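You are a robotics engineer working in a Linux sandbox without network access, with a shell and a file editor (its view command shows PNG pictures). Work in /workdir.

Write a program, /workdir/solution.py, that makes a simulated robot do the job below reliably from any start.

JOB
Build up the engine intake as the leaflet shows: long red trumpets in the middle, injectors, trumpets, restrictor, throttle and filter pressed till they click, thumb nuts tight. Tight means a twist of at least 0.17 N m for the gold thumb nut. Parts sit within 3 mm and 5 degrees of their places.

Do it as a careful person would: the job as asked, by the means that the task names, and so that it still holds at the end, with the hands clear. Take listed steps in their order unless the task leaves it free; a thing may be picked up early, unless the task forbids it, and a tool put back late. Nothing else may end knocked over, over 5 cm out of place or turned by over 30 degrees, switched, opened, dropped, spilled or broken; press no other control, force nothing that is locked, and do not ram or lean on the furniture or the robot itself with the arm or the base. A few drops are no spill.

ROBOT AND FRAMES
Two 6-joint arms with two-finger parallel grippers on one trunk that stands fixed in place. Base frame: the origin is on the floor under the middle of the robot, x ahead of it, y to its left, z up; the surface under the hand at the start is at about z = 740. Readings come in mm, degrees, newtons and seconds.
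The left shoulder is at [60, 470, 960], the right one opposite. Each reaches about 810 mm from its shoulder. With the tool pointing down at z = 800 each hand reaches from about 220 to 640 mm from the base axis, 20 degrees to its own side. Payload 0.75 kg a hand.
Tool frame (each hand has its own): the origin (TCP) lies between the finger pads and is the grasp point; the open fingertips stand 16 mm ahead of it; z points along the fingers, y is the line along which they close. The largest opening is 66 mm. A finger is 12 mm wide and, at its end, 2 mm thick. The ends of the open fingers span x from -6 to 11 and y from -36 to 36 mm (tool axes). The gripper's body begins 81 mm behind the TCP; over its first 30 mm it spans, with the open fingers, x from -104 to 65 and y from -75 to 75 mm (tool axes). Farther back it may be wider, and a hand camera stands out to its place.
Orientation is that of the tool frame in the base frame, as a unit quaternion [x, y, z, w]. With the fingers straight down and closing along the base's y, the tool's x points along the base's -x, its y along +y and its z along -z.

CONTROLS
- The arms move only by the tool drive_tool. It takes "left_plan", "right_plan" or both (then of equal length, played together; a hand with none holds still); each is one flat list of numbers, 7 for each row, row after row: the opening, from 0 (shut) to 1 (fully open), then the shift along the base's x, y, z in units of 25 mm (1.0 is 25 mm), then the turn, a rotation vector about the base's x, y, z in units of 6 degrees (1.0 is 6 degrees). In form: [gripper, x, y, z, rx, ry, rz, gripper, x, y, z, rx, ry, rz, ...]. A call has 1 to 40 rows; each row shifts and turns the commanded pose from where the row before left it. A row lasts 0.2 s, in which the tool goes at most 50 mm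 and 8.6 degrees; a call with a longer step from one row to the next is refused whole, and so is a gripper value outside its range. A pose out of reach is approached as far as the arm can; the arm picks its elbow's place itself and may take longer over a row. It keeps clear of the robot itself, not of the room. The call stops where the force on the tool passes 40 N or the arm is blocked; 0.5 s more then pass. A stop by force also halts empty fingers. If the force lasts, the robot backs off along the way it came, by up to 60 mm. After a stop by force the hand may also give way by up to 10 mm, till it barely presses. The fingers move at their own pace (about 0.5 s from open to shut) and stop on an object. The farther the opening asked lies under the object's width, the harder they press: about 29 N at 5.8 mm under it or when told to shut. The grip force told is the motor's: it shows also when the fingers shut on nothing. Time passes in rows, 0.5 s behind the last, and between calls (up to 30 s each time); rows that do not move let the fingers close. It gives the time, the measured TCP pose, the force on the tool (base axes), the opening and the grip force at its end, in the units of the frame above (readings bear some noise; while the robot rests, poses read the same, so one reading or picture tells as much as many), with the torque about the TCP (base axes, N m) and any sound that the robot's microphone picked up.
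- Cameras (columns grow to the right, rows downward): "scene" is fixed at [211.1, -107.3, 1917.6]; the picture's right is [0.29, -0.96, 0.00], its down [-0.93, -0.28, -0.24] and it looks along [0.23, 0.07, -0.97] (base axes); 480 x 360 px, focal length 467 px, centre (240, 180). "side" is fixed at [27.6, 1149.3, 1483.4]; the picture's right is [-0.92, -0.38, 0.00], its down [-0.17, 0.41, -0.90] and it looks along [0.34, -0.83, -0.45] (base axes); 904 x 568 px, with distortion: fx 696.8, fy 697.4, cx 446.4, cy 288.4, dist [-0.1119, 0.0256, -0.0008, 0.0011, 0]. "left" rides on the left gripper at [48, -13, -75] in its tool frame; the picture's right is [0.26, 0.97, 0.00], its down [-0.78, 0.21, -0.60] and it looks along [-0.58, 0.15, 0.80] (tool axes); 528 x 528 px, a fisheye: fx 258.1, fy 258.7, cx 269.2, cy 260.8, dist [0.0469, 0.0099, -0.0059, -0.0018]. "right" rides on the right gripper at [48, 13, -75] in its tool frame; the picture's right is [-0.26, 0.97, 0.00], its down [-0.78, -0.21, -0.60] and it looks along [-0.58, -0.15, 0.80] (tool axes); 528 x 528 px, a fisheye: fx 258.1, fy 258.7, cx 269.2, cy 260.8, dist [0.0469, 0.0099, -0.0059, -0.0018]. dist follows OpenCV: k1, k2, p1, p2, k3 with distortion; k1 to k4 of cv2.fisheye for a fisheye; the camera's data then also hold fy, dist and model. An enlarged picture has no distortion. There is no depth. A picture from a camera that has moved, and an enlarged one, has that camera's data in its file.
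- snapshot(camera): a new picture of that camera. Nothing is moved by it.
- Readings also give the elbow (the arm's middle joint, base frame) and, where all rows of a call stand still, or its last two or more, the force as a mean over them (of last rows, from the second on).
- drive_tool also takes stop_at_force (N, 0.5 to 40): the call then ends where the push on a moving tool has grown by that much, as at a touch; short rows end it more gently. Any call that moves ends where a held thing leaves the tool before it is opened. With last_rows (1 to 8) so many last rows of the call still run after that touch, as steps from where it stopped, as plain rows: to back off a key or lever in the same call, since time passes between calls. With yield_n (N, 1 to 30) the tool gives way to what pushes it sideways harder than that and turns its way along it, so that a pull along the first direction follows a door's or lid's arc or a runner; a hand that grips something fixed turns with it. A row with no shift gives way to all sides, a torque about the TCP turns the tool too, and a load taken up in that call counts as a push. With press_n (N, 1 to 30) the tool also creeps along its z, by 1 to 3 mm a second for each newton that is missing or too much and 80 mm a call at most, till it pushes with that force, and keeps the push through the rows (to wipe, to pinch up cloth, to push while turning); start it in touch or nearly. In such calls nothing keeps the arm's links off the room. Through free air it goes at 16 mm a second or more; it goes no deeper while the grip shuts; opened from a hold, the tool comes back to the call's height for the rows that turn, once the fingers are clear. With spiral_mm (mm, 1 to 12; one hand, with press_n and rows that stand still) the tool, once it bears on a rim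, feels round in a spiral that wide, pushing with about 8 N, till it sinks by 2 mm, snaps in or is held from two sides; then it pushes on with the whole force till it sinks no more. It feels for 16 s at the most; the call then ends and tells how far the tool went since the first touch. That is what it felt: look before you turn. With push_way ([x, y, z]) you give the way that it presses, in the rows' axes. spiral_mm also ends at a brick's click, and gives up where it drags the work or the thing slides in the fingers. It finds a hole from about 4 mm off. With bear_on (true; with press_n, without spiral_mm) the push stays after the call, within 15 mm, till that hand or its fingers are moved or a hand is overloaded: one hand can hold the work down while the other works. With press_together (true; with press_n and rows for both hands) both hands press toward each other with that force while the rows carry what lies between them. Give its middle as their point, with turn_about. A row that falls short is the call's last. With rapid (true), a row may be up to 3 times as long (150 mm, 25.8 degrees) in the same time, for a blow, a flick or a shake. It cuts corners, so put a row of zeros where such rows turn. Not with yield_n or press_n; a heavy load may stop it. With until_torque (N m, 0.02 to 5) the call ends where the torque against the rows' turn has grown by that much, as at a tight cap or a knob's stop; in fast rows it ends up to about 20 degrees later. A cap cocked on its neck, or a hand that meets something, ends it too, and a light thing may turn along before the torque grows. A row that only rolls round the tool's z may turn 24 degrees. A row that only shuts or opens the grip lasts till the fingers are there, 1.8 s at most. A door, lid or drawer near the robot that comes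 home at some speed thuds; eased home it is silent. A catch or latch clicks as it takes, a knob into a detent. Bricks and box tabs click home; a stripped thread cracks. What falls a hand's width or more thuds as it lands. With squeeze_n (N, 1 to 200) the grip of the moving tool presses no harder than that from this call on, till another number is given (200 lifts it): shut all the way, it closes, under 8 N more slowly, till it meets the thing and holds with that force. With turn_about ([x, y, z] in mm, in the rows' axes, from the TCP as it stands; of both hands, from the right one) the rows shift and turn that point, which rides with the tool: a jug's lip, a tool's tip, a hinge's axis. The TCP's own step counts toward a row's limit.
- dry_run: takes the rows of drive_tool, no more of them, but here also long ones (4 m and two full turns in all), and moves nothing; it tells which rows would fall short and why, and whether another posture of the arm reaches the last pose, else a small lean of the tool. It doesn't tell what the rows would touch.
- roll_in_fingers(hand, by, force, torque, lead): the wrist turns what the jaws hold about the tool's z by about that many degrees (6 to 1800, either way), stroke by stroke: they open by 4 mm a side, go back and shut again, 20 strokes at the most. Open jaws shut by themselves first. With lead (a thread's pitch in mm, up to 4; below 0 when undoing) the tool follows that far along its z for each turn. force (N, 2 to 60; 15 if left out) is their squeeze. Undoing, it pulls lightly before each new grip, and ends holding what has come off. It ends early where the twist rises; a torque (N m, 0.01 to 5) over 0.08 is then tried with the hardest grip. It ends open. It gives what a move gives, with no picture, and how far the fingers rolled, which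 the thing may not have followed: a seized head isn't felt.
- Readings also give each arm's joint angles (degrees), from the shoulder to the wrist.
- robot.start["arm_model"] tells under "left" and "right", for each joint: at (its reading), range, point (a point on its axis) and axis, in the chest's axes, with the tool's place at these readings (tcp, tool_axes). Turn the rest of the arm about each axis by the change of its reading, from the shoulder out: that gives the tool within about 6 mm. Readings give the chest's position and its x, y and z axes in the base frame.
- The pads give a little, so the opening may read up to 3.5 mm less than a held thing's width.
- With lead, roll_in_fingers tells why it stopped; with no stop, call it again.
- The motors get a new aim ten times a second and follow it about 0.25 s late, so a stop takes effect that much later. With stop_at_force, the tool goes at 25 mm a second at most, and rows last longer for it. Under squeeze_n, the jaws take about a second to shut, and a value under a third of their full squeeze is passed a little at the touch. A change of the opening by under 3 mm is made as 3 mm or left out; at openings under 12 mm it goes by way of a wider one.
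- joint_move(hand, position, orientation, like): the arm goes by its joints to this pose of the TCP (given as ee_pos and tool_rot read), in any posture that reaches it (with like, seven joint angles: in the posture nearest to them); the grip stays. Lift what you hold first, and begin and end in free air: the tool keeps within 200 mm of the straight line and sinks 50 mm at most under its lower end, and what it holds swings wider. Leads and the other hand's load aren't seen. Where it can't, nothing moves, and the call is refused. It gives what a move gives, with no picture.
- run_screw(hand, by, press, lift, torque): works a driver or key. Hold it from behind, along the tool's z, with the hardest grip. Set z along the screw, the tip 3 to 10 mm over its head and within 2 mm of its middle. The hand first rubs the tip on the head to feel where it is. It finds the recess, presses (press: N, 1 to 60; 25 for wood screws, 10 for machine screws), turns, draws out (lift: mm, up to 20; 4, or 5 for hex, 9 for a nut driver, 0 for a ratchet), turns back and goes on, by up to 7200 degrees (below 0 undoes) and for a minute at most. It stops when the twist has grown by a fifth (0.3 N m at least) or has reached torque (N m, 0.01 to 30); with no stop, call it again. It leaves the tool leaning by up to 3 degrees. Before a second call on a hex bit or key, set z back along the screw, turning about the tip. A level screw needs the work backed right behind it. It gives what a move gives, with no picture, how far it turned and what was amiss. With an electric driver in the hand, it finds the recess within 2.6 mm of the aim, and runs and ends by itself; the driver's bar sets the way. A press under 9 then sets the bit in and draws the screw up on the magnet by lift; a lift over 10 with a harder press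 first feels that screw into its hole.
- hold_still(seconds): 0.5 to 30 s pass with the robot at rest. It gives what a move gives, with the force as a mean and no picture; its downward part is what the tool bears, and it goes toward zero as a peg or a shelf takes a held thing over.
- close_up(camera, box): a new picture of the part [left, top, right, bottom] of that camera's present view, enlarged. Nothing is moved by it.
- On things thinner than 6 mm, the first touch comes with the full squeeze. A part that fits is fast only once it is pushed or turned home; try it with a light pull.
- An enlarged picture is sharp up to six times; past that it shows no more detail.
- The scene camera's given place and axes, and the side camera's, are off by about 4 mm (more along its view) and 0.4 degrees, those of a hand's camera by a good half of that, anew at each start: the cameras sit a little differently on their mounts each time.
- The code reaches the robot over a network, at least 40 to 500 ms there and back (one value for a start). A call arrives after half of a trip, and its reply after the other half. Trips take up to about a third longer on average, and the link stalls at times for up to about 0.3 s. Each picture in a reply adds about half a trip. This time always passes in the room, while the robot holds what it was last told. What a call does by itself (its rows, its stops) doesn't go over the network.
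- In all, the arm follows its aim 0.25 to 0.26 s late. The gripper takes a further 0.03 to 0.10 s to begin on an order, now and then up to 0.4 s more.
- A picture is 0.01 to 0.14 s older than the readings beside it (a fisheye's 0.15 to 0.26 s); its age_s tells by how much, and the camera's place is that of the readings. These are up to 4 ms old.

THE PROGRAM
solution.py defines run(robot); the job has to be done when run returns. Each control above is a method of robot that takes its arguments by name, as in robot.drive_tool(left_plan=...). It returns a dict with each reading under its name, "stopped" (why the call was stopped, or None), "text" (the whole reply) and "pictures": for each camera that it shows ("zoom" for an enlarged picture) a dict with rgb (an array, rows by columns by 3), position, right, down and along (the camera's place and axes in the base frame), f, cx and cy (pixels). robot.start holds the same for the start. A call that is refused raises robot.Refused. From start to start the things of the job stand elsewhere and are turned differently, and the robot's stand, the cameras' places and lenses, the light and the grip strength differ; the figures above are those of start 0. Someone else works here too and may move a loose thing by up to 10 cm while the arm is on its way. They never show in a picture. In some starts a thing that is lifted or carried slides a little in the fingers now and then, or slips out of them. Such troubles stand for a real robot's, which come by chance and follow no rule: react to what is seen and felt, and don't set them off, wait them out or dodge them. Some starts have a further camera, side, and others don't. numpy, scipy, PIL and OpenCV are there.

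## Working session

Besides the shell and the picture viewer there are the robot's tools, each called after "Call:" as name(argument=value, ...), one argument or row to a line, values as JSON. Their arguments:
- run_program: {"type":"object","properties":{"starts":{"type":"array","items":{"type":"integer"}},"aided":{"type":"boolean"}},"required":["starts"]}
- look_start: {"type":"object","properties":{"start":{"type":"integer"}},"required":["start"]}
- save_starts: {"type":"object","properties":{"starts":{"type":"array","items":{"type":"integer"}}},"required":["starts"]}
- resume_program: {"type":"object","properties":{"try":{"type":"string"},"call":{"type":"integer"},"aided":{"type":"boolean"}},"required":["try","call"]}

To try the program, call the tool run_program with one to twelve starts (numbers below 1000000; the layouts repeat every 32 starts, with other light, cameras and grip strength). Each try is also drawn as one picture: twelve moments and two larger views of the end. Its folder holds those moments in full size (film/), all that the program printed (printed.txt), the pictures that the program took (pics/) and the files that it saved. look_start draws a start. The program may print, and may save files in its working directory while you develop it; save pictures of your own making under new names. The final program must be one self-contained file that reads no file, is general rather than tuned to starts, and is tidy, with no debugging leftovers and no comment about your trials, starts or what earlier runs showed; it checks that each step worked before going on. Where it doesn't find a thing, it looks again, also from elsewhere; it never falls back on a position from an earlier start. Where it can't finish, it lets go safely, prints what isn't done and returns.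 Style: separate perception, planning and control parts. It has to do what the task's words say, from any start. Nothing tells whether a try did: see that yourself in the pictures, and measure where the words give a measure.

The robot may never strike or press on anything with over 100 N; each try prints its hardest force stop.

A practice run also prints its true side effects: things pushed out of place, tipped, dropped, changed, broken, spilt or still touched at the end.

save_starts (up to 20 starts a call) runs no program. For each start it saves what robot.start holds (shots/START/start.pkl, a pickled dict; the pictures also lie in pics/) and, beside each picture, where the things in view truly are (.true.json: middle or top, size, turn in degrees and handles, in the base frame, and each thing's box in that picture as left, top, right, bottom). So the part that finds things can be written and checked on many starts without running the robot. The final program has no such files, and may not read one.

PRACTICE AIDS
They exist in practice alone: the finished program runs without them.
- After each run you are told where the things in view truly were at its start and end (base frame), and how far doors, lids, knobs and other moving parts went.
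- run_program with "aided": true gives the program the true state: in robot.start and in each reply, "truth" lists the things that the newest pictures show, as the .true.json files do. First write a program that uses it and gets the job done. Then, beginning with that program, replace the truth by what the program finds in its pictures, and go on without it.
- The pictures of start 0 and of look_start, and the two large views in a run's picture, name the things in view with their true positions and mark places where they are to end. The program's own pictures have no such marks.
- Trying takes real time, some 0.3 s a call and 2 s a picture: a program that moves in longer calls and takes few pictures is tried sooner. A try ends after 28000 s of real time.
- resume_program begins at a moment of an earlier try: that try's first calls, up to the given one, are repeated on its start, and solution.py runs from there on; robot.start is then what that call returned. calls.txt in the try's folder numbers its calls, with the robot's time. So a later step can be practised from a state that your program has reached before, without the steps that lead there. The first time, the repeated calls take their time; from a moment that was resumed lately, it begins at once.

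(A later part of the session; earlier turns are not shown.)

View /workdir/tmp/a.png

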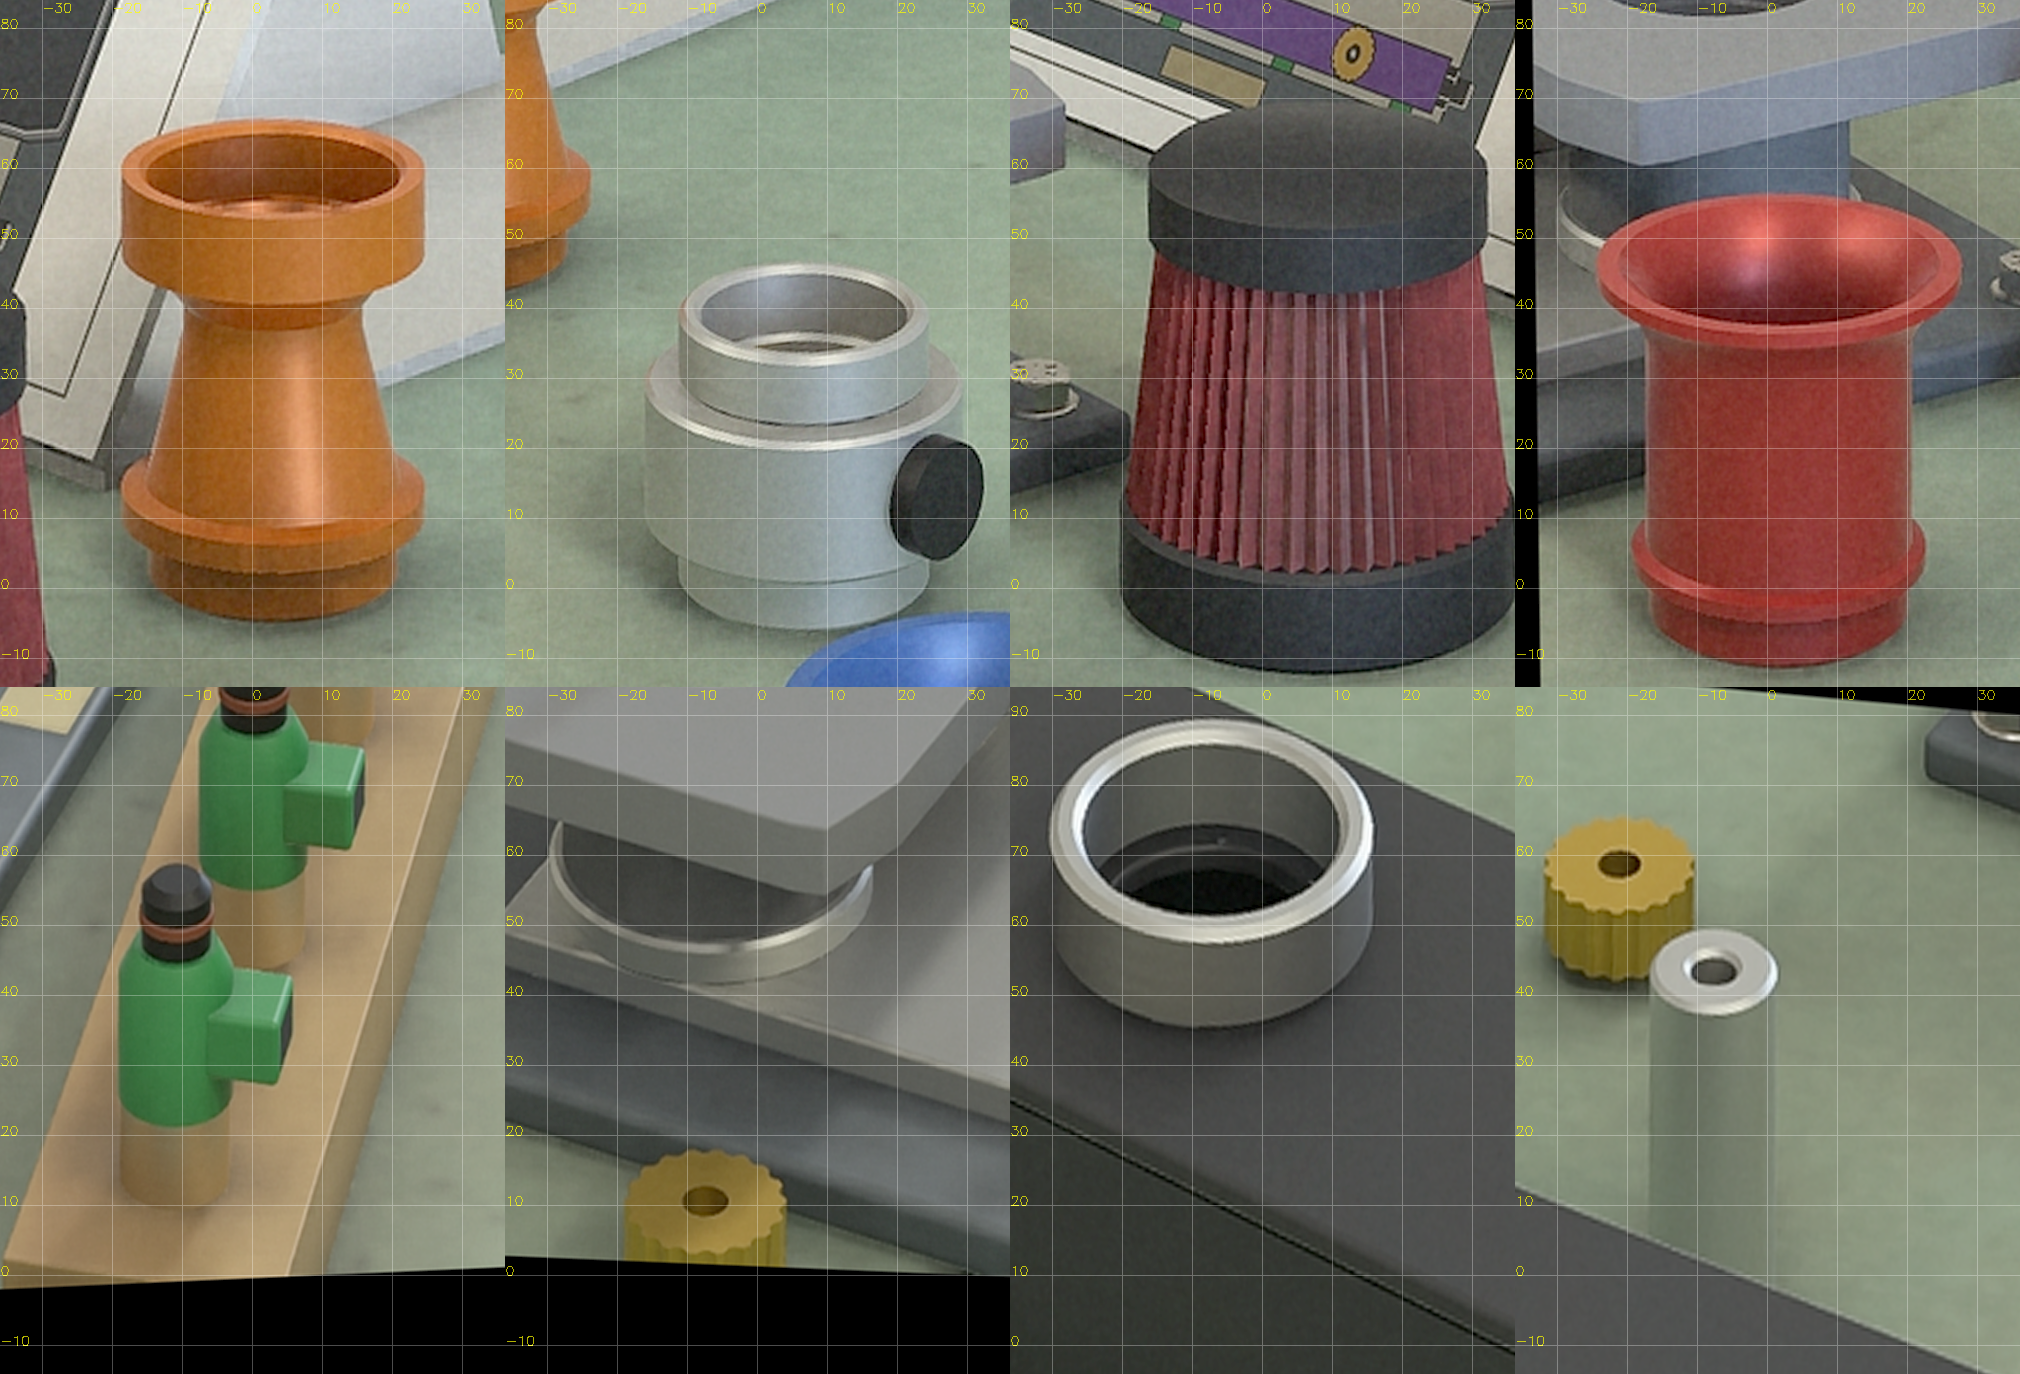

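```bash
cd /workdir && ls -la && wc -l src/* dev/*
```

```text
total 48
drwxr-xr-x  9 agent agent 4096 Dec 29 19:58 .
drwxr-xr-x 22 root  root  4096 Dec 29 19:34 ..
drwxr-xr-x  2 agent agent 4096 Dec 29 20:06 dev
drwxr-xr-x  2 agent agent 4096 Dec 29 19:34 pics
drwxr-xr-x 19 agent agent 4096 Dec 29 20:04 runs
drwxr-xr-x 18 agent agent 4096 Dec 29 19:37 shots
-rw-r--r--  1 agent agent 6581 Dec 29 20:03 solution.py
drwxr-xr-x  2 agent agent 4096 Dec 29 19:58 src
drwxr-xr-x  3 agent agent 4096 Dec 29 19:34 start0
drwxr-xr-x  2 agent agent 4096 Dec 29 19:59 tmp
   89 src/a_head.py
  112 src/b_solids.py
  192 src/d_vision.py
   25 dev/an.py
   47 dev/bundle.py
   42 dev/cam.py
   30 dev/e1.py
   18 dev/e2.py
   14 dev/e3.py
   38 dev/exp_base.py
   34 dev/kin.py
   15 dev/mos.py
   19 dev/prof.py
   21 dev/t1.py
   24 dev/t2.py
   25 dev/t3.py
   34 dev/t4.py
   13 dev/vis.py
  792 total
```

```bash
cd /workdir && cat src/a_head.py src/b_solids.py src/d_vision.py
```

```text
"""Builds up the engine intake on its jig with two soft arms.

The file has five parts: geometry, the shapes of the things, perception, planning and
control; the job itself comes last. Lengths are in mm and angles in radians unless a name
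says otherwise. A pose is a 4 x 4 matrix.
"""
import itertools

import cv2
import numpy as np
from scipy.spatial.transform import Rotation

# ======================================================================================
# Geometry
# ======================================================================================
DEG = np.pi / 180
UP = np.array([0.0, 0.0, 1.0])


def rot_y(a):
    c, s = np.cos(a), np.sin(a)
    return np.array([[c, 0, s], [0, 1, 0], [-s, 0, c]])


def rot_z(a):
    c, s = np.cos(a), np.sin(a)
    return np.array([[c, -s, 0], [s, c, 0], [0, 0, 1]])


def rot_of(vector):
    return cv2.Rodrigues(np.asarray(vector, float))[0]


def rotvec(R):
    return Rotation.from_matrix(R).as_rotvec()


def pose(R=np.eye(3), p=(0, 0, 0)):
    T = np.eye(4)
    T[:3, :3], T[:3, 3] = R, p
    return T


def upright(x, y, z, yaw=0.0):
    return pose(rot_z(yaw), (x, y, z))


def inv(T):
    return pose(T[:3, :3].T, -T[:3, :3].T @ T[:3, 3])


def apply(T, points):
    return np.asarray(points, float) @ T[:3, :3].T + T[:3, 3]


def shifted(T, by):
    return pose(T[:3, :3], T[:3, 3] + by)


def nudge(twist):
    """The pose of a small shift (first three numbers) and turn (last three)."""
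    return pose(rot_of(twist[3:]), twist[:3])


def twist_of(T):
    return np.r_[T[:3, 3], rotvec(T[:3, :3])]


def yaw_of(T):
    return np.arctan2(T[1, 0] - T[0, 1], T[0, 0] + T[1, 1])


def tilt_of(T):
    return np.arccos(np.clip(T[2, 2], -1, 1))


def wrap(angle, period=2 * np.pi):
    return (angle + period / 2) % period - period / 2


def length(v):
    return np.linalg.norm(v, axis=-1)


def spread(shift, turn_deg):
    """Six standard deviations from those of a shift (mm) and of a turn (degrees)."""
    return np.r_[np.broadcast_to(shift, 3), np.broadcast_to(turn_deg, 3) * DEG]


# ======================================================================================
# Shapes
# ======================================================================================
def line_samples(a, b, step):
    a, b = np.asarray(a, float), np.asarray(b, float)
    n = max(1, int(length(b - a) / step))
    t = (np.arange(n) + 0.5) / n
    return a + t[:, None] * (b - a), np.tile((b - a) / length(b - a), (n, 1))


def ring_samples(x, y, z, radius, step):
    n = max(12, int(2 * np.pi * radius / step))
    a = np.arange(n) * 2 * np.pi / n
    return (np.c_[x + radius * np.cos(a), y + radius * np.sin(a), np.full(n, z)],
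            np.c_[-np.sin(a), np.cos(a), np.zeros(n)])


class Round:
    """A turned solid. Its outer wall and its bore are lists of (radius, height) going up;
    rings are its circular edges that show well."""

    def __init__(self, wall, bore=None, rings=(), at=(0, 0), outline=True):
        self.wall = np.array(wall, float)
        self.bore = None if bore is None else np.array(bore, float)
        self.rings, self.at, self.outline = rings, np.array(at, float), outline
        reach = self.wall[:, 0].max()
        self.low = np.r_[self.at - reach, self.wall[0, 1]]
        self.high = np.r_[self.at + reach, self.wall[-1, 1]]

    def distance(self, P):
        """Roughly how far points lie outside the solid (negative inside)."""
        r, z = length(P[..., :2] - self.at), P[..., 2]
        side = r - np.interp(z, self.wall[:, 1], self.wall[:, 0])
        if self.bore is not None:
            side = np.maximum(side, np.interp(z, self.bore[:, 1], self.bore[:, 0]) - r)
        return box_distance(side, np.maximum(self.low[2] - z, z - self.high[2]))

    def edges(self, eye, step):
        found = [ring_samples(*self.at, z, r, step) for r, z in self.rings]
        away = eye[:2] - self.at
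        for (r0, z0), (r1, z1) in zip(self.wall, self.wall[1:]) if self.outline else ():
            if z1 - z0 < 2:
                continue
            graze = (r0 + (r1 - r0) * (eye[2] - z0) / (z1 - z0)) / max(length(away), 1e-6)
            for sign in (-1, 1) if abs(graze) < 0.95 else ():
                a = np.arctan2(away[1], away[0]) + sign * np.arccos(graze)
                out = np.array([np.cos(a), np.sin(a)])
                found.append(line_samples([*(self.at + r0 * out), z0], [*(self.at + r1 * out), z1], step))
        return found


class Slab:
    """A prism over a convex outline (counter-clockwise), with round holes (x, y, radius).
    levels are the heights at which the outline shows as an edge."""

    def __init__(self, outline, z0, z1, holes=(), levels=None, sparse=1.0):
        self.outline, self.holes, self.sparse = np.array(outline, float), holes, sparse
        self.levels = (z1,) if levels is None else levels
        along = np.roll(self.outline, -1, 0) - self.outline
        self.normals = np.c_[along[:, 1], -along[:, 0]] / length(along)[:, None]
        self.offsets = (self.normals * self.outline).sum(1)
        self.low, self.high = np.r_[self.outline.min(0), z0], np.r_[self.outline.max(0), z1]

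    def distance(self, P):
        side = (P[..., :2] @ self.normals.T - self.offsets).max(-1)
        for x, y, r in self.holes:
            side = np.maximum(side, r - length(P[..., :2] - (x, y)))
        return box_distance(side, np.maximum(self.low[2] - P[..., 2], P[..., 2] - self.high[2]))

    def edges(self, eye, step):
        found = [ring_samples(x, y, self.high[2], r, step) for x, y, r in self.holes]
        for z in self.levels:
            for a, b in zip(self.outline, np.roll(self.outline, -1, 0)):
                found.append(line_samples([*a, z], [*b, z], step * self.sparse))
        return found


def box_distance(a, b):
    return np.hypot(np.maximum(a, 0), np.maximum(b, 0)) + np.minimum(np.maximum(a, b), 0)


def rectangle(x0, x1, y0, y1):
    return [(x0, y0), (x1, y0), (x1, y1), (x0, y1)]


def clipped(half_x, half_y, cut_x, cut_y):
    """A rectangle about the origin with its corners cut off."""
    half = [(half_x, cut_y - half_y), (half_x, half_y - cut_y), (half_x - cut_x, half_y), (cut_x - half_x, half_y)]
    return half + [(-x, -y) for x, y in half]


def cylinder(radius, z0, z1):
    return [(radius, z0), (radius, z1)]


class Body:
    """Solids at a pose."""

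    def __init__(self, solids, T):
        self.solids, self.T = solids, T

    def distance(self, points, within):
        """How far points lie outside the body; `within` for all that lie farther."""
        P = apply(inv(self.T), points)
        least = np.full(P.shape[:-1], float(within))
        for solid in self.solids:
            near = ((P > solid.low - within) & (P < solid.high + within)).all(-1)
            if near.any():
                least[near] = np.minimum(least[near], solid.distance(P[near]))
        return least


# ======================================================================================
# Perception: pictures and the fitting of shapes to their edges
# ======================================================================================
class View:
    """A picture with its lens; T is the camera's pose."""

    def __init__(self, picture, T=None):
        self.rgb = picture["rgb"]
        self.size = np.array(self.rgb.shape[1::-1])
        self.focal = np.array([picture["f"], picture.get("fy", picture["f"])])
        self.centre = np.array([picture["cx"], picture["cy"]])
        self.fisheye = np.array(picture["dist"]) if picture.get("model") == "fisheye" else None
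        axes = np.c_[picture["right"], picture["down"], picture["along"]]
        self.T = pose(Rotation.from_matrix(axes).as_matrix(), picture["position"]) if T is None else T
        self._slopes, self._fields = None, {}

    def pixels(self, P):
        """Where points in the camera's frame show."""
        if self.fisheye is None:
            return P[..., :2] / np.maximum(P[..., 2:], 1e-3) * self.focal + self.centre
        r = length(P[..., :2]) + 1e-9
        angle = np.minimum(np.arctan2(r, P[..., 2]), 1.4)
        bent = angle * np.polyval(np.r_[self.fisheye[::-1], 1], angle ** 2)
        return P[..., :2] * (bent / r)[..., None] * self.focal + self.centre

    def project(self, points):
        return self.pixels(apply(inv(self.T), points))

    def contains(self, uv, margin=5):
        inside = ((uv > margin) & (uv < self.size - 1 - margin)).all(-1)
        if self.fisheye is not None:
            inside &= length((uv - self.centre) / self.focal) < 1.11
        return inside

    def slopes(self):
        """The gradient of the light along u and along v, and the gain that makes it a contrast."""
        if self._slopes is None:
            light = cv2.GaussianBlur(((self.rgb.astype(np.float32) + 6) / 128) ** 2.2, (0, 0), 0.8)
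            level = cv2.GaussianBlur(light.mean(2), (0, 0), 3.0)[..., None]
            grey = light.mean(2, keepdims=True)
            light = grey + 1.4 * (light - grey)
            self._slopes = [cv2.Scharr(light, cv2.CV_32F, 1 - k, k) / 32 for k in (0, 1)] + [58 * level ** -0.7]
        return self._slopes

    def field(self, blur):
        """Edge strength (0 to 1) times exp(2i * the direction of the edge's normal)."""
        if 0 not in self._fields:
            du, dv, gain = self.slopes()
            du, dv = du * gain, dv * gain
            uu, vv, uv = (du * du).mean(2), (dv * dv).mean(2), (du * dv).mean(2)
            self._fields[0] = np.dstack([uu - vv, 2 * uv]) / (uu + vv + EDGE_CONTRAST ** 2)[..., None]
        if blur not in self._fields:
            self._fields[blur] = cv2.GaussianBlur(self._fields[0], (0, 0), blur)
        return self._fields[blur].view(np.complex64)[..., 0]


EDGE_CONTRAST = 3.0
SIGHT_STEPS = np.r_[0.8, 1.6, np.arange(2.5, 30, 1.6), np.arange(30, 200, 3.0)]


def unhidden(points, eye, bodies):
    """Which points can be seen from the eye."""
    rays = eye - points
    far = length(rays)
    way = points[:, None] + (rays / far[:, None])[:, None] * np.minimum(SIGHT_STEPS, far[:, None] - 5)[..., None]
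    seen = np.ones(len(points), bool)
    for body in bodies:
        if seen.any():
            seen[seen] = body.distance(way[seen], 0.0).min(1) > -0.25
    return seen


class Fit:
    """A shape fitted to a picture. T is its pose, support the share of its edges that lie on
    edges of the picture, and info the inverse covariance of T in the frame of the search."""

    def __init__(self, T, support=0.0, count=0, info=np.zeros((6, 6)), twist=np.zeros(6)):
        self.T, self.support, self.count, self.info, self.twist = T, support, count, info, twist


class EdgeFitter:
    """Finds the pose of solids near a guess. The pose may differ from the guess by a twist in
    the frame `pivot`, with the standard deviations `sigma`."""

    def __init__(self, view, solids, guess, sigma, pivot=None, hiders=(), riders=(), step=None, keep=None):
        self.view, self.solids, self.guess, self.sigma = view, solids, guess, np.maximum(sigma, 1e-6)
        self.pivot = guess if pivot is None else pivot
        self.hiders, self.riders, self.keep = list(hiders), riders, keep
        self.step = step or 3.5 * length(view.T[:3, 3] - guess[:3, 3]) / view.focal[0]

    def pose_at(self, twist):
        return self.pivot @ nudge(twist) @ inv(self.pivot) @ self.guess

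    def sample(self, twist):
        """Picks the edge points that show at this twist; tells whether there are enough."""
        T, eye = self.pose_at(twist), self.view.T[:3, 3]
        found = [e for solid in self.solids for e in solid.edges(apply(inv(T), eye), self.step)]
        points, tangents = (np.vstack(part) for part in zip(*found))
        world = apply(T, points)
        shown = self.view.contains(self.view.project(world))
        if self.keep is not None:
            shown &= self.keep(world)
        carried = [Body(body.solids, T @ inv(self.guess) @ body.T) for body in self.riders]
        shown[shown] = unhidden(world[shown], eye, self.hiders + [Body(self.solids, T)] + carried)
        self.points, self.tangents = points[shown], tangents[shown]
        return len(self.points) >= 8

    def image(self, twist):
        """The pixels of the edge points, their normals, and the pixels' change per sigma."""
        to_camera = inv(self.view.T)
        local = apply(inv(self.pivot) @ self.guess, self.points)
        at = lambda t, P: self.view.pixels(apply(to_camera @ self.pivot @ nudge(t), P))
        uv = at(twist, local)
        along = at(twist, local + 0.1 * self.tangents @ (inv(self.pivot) @ self.guess)[:3, :3].T) - uv
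        normals = np.c_[along[:, 1], -along[:, 0]] / (length(along)[:, None] + 1e-9)
        change = np.stack([(at(twist + 1e-3 * s, local) - uv) * 1e3 for s in np.diag(self.sigma)], -1)
        return uv, normals, change

    def candidates(self, twist, reach, blur, count):
        """The best-scoring twists on a grid; reach is in pixels, or None for the whole prior."""
        uv, normals, change = self.image(twist)
        thin = np.linspace(0, len(uv) - 1, min(len(uv), 260)).astype(int)
        uv, normals, change = uv[thin], normals[thin], change[thin]
        _, gains, ways = np.linalg.svd(change.reshape(-1, 6) / np.sqrt(len(uv)), full_matrices=False)
        spans = 2.6 * gains if reach is None else np.minimum(2.6 * gains, reach)
        while np.prod(2 * np.floor(spans / (1.4 * blur) + 0.4) + 1) > 16000:
            blur = round(blur * 1.25, 1)
        ticks = [np.arange(-n, n + 1) * 1.4 * blur / g for n, g in zip(np.floor(spans / (1.4 * blur) + 0.4), gains + 1e-9)]
        grid = np.stack(np.meshgrid(*ticks), -1).reshape(-1, 6) @ ways
        grid = grid[length(grid + twist / self.sigma) < max(3.4, length(twist / self.sigma) + 0.1)]
        u, v = (np.clip((uv[:, k] + 0.5 + grid @ change[:, k].T).astype(int), 0, self.view.size[k] - 1) for k in (0, 1))
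        turn = ((normals[:, 0] - 1j * normals[:, 1]) ** 2).astype(np.complex64)
        score = (self.view.field(blur)[v, u] @ turn).real / len(uv)
        score *= np.exp(-0.012 * ((grid + twist / self.sigma) ** 2).sum(1))
        best = []
        for _ in range(count):
            k = score.argmax()
            if np.isfinite(score[k]):
                best.append(twist + grid[k] * self.sigma)
                score[length((grid - grid[k]) @ ways.T * gains) < 2.5 * blur] = -np.inf
        return best, blur

    def offsets(self, uv, normals, window):
        """For each point the distance along its normal to the likeliest edge, and its weight."""
        t = np.arange(-2.5 * window - 1, 2.5 * window + 1.01, 0.5)
        where = (uv[:, None] + t[:, None] * normals[:, None]).astype(np.float32)
        du, dv, gain = (cv2.remap(s, where, None, cv2.INTER_CUBIC) for s in self.view.slopes())
        across = length(du * normals[:, None, :1] + dv * normals[:, None, 1:]) / np.sqrt(3)
        along = length(du * normals[:, None, 1:] - dv * normals[:, None, :1]) / np.sqrt(3)
        middle = across[:, 1:-1]
        peak = (middle >= across[:, :-2]) & (middle > across[:, 2:]) & (middle > 1.8 * along[:, 1:-1])
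        contrast = np.abs(middle * gain[:, 1:-1])
        strength = peak * contrast ** 2 / (contrast ** 2 + EDGE_CONTRAST ** 2)
        k = (strength * contrast ** 0.3 * np.exp(-0.5 * (t[1:-1] / window) ** 2)).argmax(1)
        rows = np.arange(len(uv))
        a, b, c = (across[rows, k + j] for j in range(3))
        return t[k + 1] + 0.25 * np.clip((a - c) / np.minimum(a - 2 * b + c, -1e-6), -1, 1), strength[rows, k]

    def polish(self, twist, windows):
        for window in windows:
            uv, normals, change = self.image(twist)
            gap, strength = self.offsets(uv, normals, window)
            J = np.einsum("nk,nkj->nj", normals, change)
            now, move = twist / self.sigma, np.zeros(6)
            for _ in range(3):
                miss = gap - J @ move
                weight = strength / (1 + (miss / (0.6 * window)) ** 2) ** 2
                weight *= min(0.5, 120 / len(uv)) / window ** 2
                info = J.T @ (weight[:, None] * J)
                move = np.linalg.solve(info + np.eye(6), J.T @ (weight * gap) - now)
            twist = twist + move * self.sigma
        support = np.mean(strength * np.exp(-0.5 * (miss / 0.8) ** 2))
        return Fit(self.pose_at(twist), support, len(uv), info / np.outer(self.sigma, self.sigma), twist)

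    def run(self, tries=3):
        if not self.sample(np.zeros(6)):
            return Fit(self.guess)
        starts, first_blur = self.candidates(np.zeros(6), None, 1.5, tries)
        fits = []
        for twist in starts:
            blur = first_blur
            if not self.sample(twist):
                continue
            while blur > 1.5:
                (twist,), blur = self.candidates(twist, 1.3 * blur, max(1.5, round(blur / 2, 1)), 1)
            fits.append(self.polish(twist, (2.0, 1.5, 1.0)))
        if not fits:
            return Fit(self.guess)
        best = max(fits, key=lambda f: f.support * np.exp(-0.012 * length(f.twist / self.sigma) ** 2))
        return self.polish(best.twist, (1.0, 1.0, 0.8)) if self.sample(best.twist) else Fit(self.guess)
```

```bash
cd /workdir && cat dev/kin.py dev/exp_base.py dev/vis.py dev/t4.py
```

```text
import numpy as np
from scipy.spatial.transform import Rotation as Ro
UP, OFF, FORE, HAND = 305.94, np.radians(11.31), 300.0, 199.7
def Rz(a): c,s=np.cos(a),np.sin(a); return np.array([[c,-s,0],[s,c,0],[0,0,1.]])
def Ry(a): c,s=np.cos(a),np.sin(a); return np.array([[c,0,s],[0,1.,0],[-s,0,c]])
def Rx(a): c,s=np.cos(a),np.sin(a); return np.array([[1.,0,0],[0,c,-s],[0,s,c]])
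def pose(R,p): T=np.eye(4); T[:3,:3]=R; T[:3,3]=p; return T
SH={'left':np.array([60,470,960.]),'right':np.array([60,-470,960.])}
def fk(side,q):
    R=Rz(q[0]); p=SH[side]+R@Ry(q[1]+OFF)@[0,0,UP]
    R=R@Ry(q[1]+q[2]); p=p+R@[0,0,FORE]
    R=R@Rz(q[3])@Ry(q[4])@Rz(q[5])
    return pose(R,p+R@[0,0,HAND])
def ik(side,T):
    w=T[:3,3]-T[:3,2]*HAND-SH[side]
    q0=np.arctan2(w[1],w[0]); d=np.linalg.norm(w)
    c=(d*d-UP*UP-FORE*FORE)/(2*UP*FORE)
    if abs(c)>1: return None
    b=np.arccos(c)
    q1=np.arctan2(np.hypot(w[0],w[1]),w[2])-np.arctan2(FORE*np.sin(b),UP+FORE*np.cos(b))-OFF
    q2=b+OFF
    M=(Rz(q0)@Ry(q1+q2)).T@T[:3,:3]
    return np.array([q0,q1,q2,np.arctan2(M[1,2],M[0,2]),np.arccos(np.clip(M[2,2],-1,1)),np.arctan2(M[2,1],-M[2,0])])
def readq(r,side):
    q=np.radians(np.delete(r[side+'_joint angles'],2))
    return q*([-1,1,1,-1,1,-1] if side=='left' else 1)
def readT(r,side): return pose(Ro.from_quat(r[side+'_tool_rot']).as_matrix(),r[side+'_ee_pos'])
def grip(p,az,lean): return pose(Rz(np.radians(az))@Ry(np.radians(180-lean)),p)
def frames(side,q):
    R=Rz(q[0]); s=SH[side]; e=s+R@Ry(q[1]+OFF)@[0,0,UP]
    R3=R@Ry(q[1]+q[2]); w=e+R3@[0,0,FORE]; R4=R3@Rz(q[3]); R5=R4@Ry(q[4])
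    return np.array([s,s,e,w,w,w]),np.array([[0,0,1.],R[:,1],R[:,1],R3[:,2],R4[:,1],R5[:,2]]),w+R5[:,2]*HAND
def jac(side,q):
    P,A,t=frames(side,q); return np.vstack([np.cross(A,t-P).T,A.T])
import pickle, time
class Rig:
    def __init__(s,robot):
        s.robot=robot; s.r=robot.start; s.log=[]; s.cmd={k:readT(s.r,k) for k in SH}; s.open={k:1.0 for k in SH}
    def rec(s,tag,r,**kw):
        d={k:v for k,v in r.items()}; d.update(kw); d['tag']=tag; d['cmd']={k:v.copy() for k,v in s.cmd.items()}
        s.log.append(d)
        if 'left_ee_pos' in r: s.r=r
        return r
    def rows(s,side,Ts):
        out=[]
        for T in Ts:
            A=s.cmd[side]
            out+=[s.open[side],*((T[:3,3]-A[:3,3])/25),*(np.degrees(Ro.from_matrix(T[:3,:3]@A[:3,:3].T).as_rotvec())/6)]
            s.cmd[side]=T.copy()
        return [float(x) for x in out]
    def line(s,side,T,step=35,turn=7,n=None):
        A=s.cmd[side]; rv=Ro.from_matrix(T[:3,:3]@A[:3,:3].T).as_rotvec(); d=T[:3,3]-A[:3,3]
        n=n or max(1,int(np.ceil(max(np.linalg.norm(d)/step,np.degrees(np.linalg.norm(rv))/turn))))
        return [pose(Ro.from_rotvec(rv*k/n).as_matrix()@A[:3,:3],A[:3,3]+d*k/n) for k in range(1,n+1)]
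    def play(s,side,Ts,tag='',**kw):
        for i in range(0,len(Ts),40):
            r=s.rec(tag,s.robot.drive_tool(**{side+'_plan':s.rows(side,Ts[i:i+40])},**kw),side=side)
        return r
    def go(s,side,T,tag='',**kw): return s.play(side,s.line(side,T,**kw),tag)
    def snap(s,cam,tag='snap'):
        r=s.robot.snapshot(camera=cam); s.rec(tag,r,side=cam,reading=s.r); return r['pictures'][cam]
    def zoom(s,cam,box,tag='zoom'):
        r=s.robot.close_up(camera=cam,box=[float(b) for b in box]); s.rec(tag,r,side=cam,reading=s.r); return r['pictures']['zoom']
    def zoom_at(s,cam,X,half,tag='zoom'):
        c=Cam(s.robot.start['pictures'][cam]); uv=c.proj(X); h=half*c.f/np.linalg.norm(X-c.p)
        H,W=c.rgb.shape[:2]; v=h*H/W
        b=[max(0,uv[0]-h),max(0,uv[1]-v),min(W,uv[0]+h),min(H,uv[1]+v)]
        if b[2]-b[0]>10 and b[3]-b[1]>10: return s.zoom(cam,b,tag)
    def save(s): pickle.dump(s.log,open('log.pkl','wb'))
    def err(s,side):
        T=readT(s.r,side); A=s.cmd[side]
        return np.r_[T[:3,3]-A[:3,3],np.degrees(Ro.from_matrix(T[:3,:3]@A[:3,:3].T).as_rotvec())]
import sys,glob,pickle,time
sys.path.insert(0,'/workdir/dev')
from an import sheet,plot,perr,Cam,load,tri
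import kin
for f in sorted(glob.glob('/workdir/src/*.py')): exec(compile(open(f).read(),f,'exec'))
np.set_printoptions(precision=2,suppress=True,linewidth=200)
def draw(view,fitter,fit,im=None,s=2,col=(255,0,255)):
    if im is None: im=cv2.resize(view.rgb,None,fx=s,fy=s,interpolation=cv2.INTER_CUBIC)
    if not hasattr(fitter,'points') or len(fitter.points)<1: return im
    uv,n,_=fitter.image(fit.twist); gap,st=fitter.offsets(uv,n,0.8)
    for p,g,w in zip(uv,gap,st):
        cv2.circle(im,tuple(np.round(((p+0.5)*s-0.5)*16).astype(int)),14,(0,255,0) if abs(g)<0.8 and w>0.4 else col,-1,cv2.LINE_AA,4)
    return im
from vis import *
from scipy.optimize import least_squares
cal=pickle.load(open('/workdir/tmp/cal0.pkl','rb')); Ts=pickle.load(open('/workdir/tmp/cal0b.pkl','rb'))
cal=[c for c in cal if c[1]=='cal']
def mount(side):
    s=1 if side=='left' else -1
    R=np.c_[[0.26*s,0.97,0],[-0.78,0.21*s,-0.6],[-0.58,0.15*s,0.8]]
    return pose(Rotation.from_matrix(R).as_matrix(),[48,-13*s,-75])
def gravity(side,q):
    P,A,t=kin.frames(side,q); s,e,w=P[0],P[2],P[3]; ax=(t-w)/199.7
    ms=[(0.8,s+(e-s)*.6,1),(0.7,e+(w-e)*.5,2),(0.9,w+ax*85,5)]
    return np.array([sum(m*9.81*np.cross(c-P[j],[0,0,-1.])@A[j]/1000 for m,c,last in ms if j<=last) for j in range(6)])
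for side in ('left','right'):
    D=[(kin.readq(c[2],side),T,View(c[3]).T,kin.readT(c[2],side)) for c,T in zip(cal,Ts) if c[0]==side and c[5]>0.4]
    for name,use in [('off+mount+base',[]),('+sag',['sag']),('+sag+gain',['sag','gain']),('+sag+len',['sag','len']),('all',['sag','gain','len','base'])]:
      for src in (0,1):
        def res(x,full=False):
            r=[]
            for q,T,Tc,Tt in D:
                if src==1: q=kin.ik(side,Tt)
                qq=q+x[:6]*DEG
                if 'sag' in use: qq=qq+x[18:24]*DEG*gravity(side,q)
                if 'gain' in use: qq=qq+x[24:30]*DEG*(q-[0,.6,1.2,0,1,0])
                kin.UP,kin.FORE=(305.94+x[30],300+x[31]) if 'len' in use else (305.94,300)
                F=kin.fk(side,qq); kin.UP,kin.FORE=305.94,300
                Bm=pose(rot_of(x[15:18]*DEG*('base' in use)),x[12:15]+kin.SH[side])@pose(p=-kin.SH[side])
                M=mount(side)@nudge(x[6:12]*spread(1,1))
                r.append(perr(T@inv(M),Bm@F))
            r=np.array(r)
            if full: return r
            return np.r_[(r/[.5,.5,.5,.15,.15,.15]).ravel(),x/np.r_[[3]*6,[2]*3,[.4]*3,[5]*3,[.5]*3,[1]*6,[2]*6,3,3]]
        s=least_squares(res,np.zeros(32),loss='soft_l1'); r=res(s.x,True)
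        print(side,name,src,'rms',r.std(0))
        if src==0: print('   off',s.x[:6],'mount',s.x[6:12],'base',s.x[12:18],'sag',s.x[18:24],'gain',s.x[24:])
```

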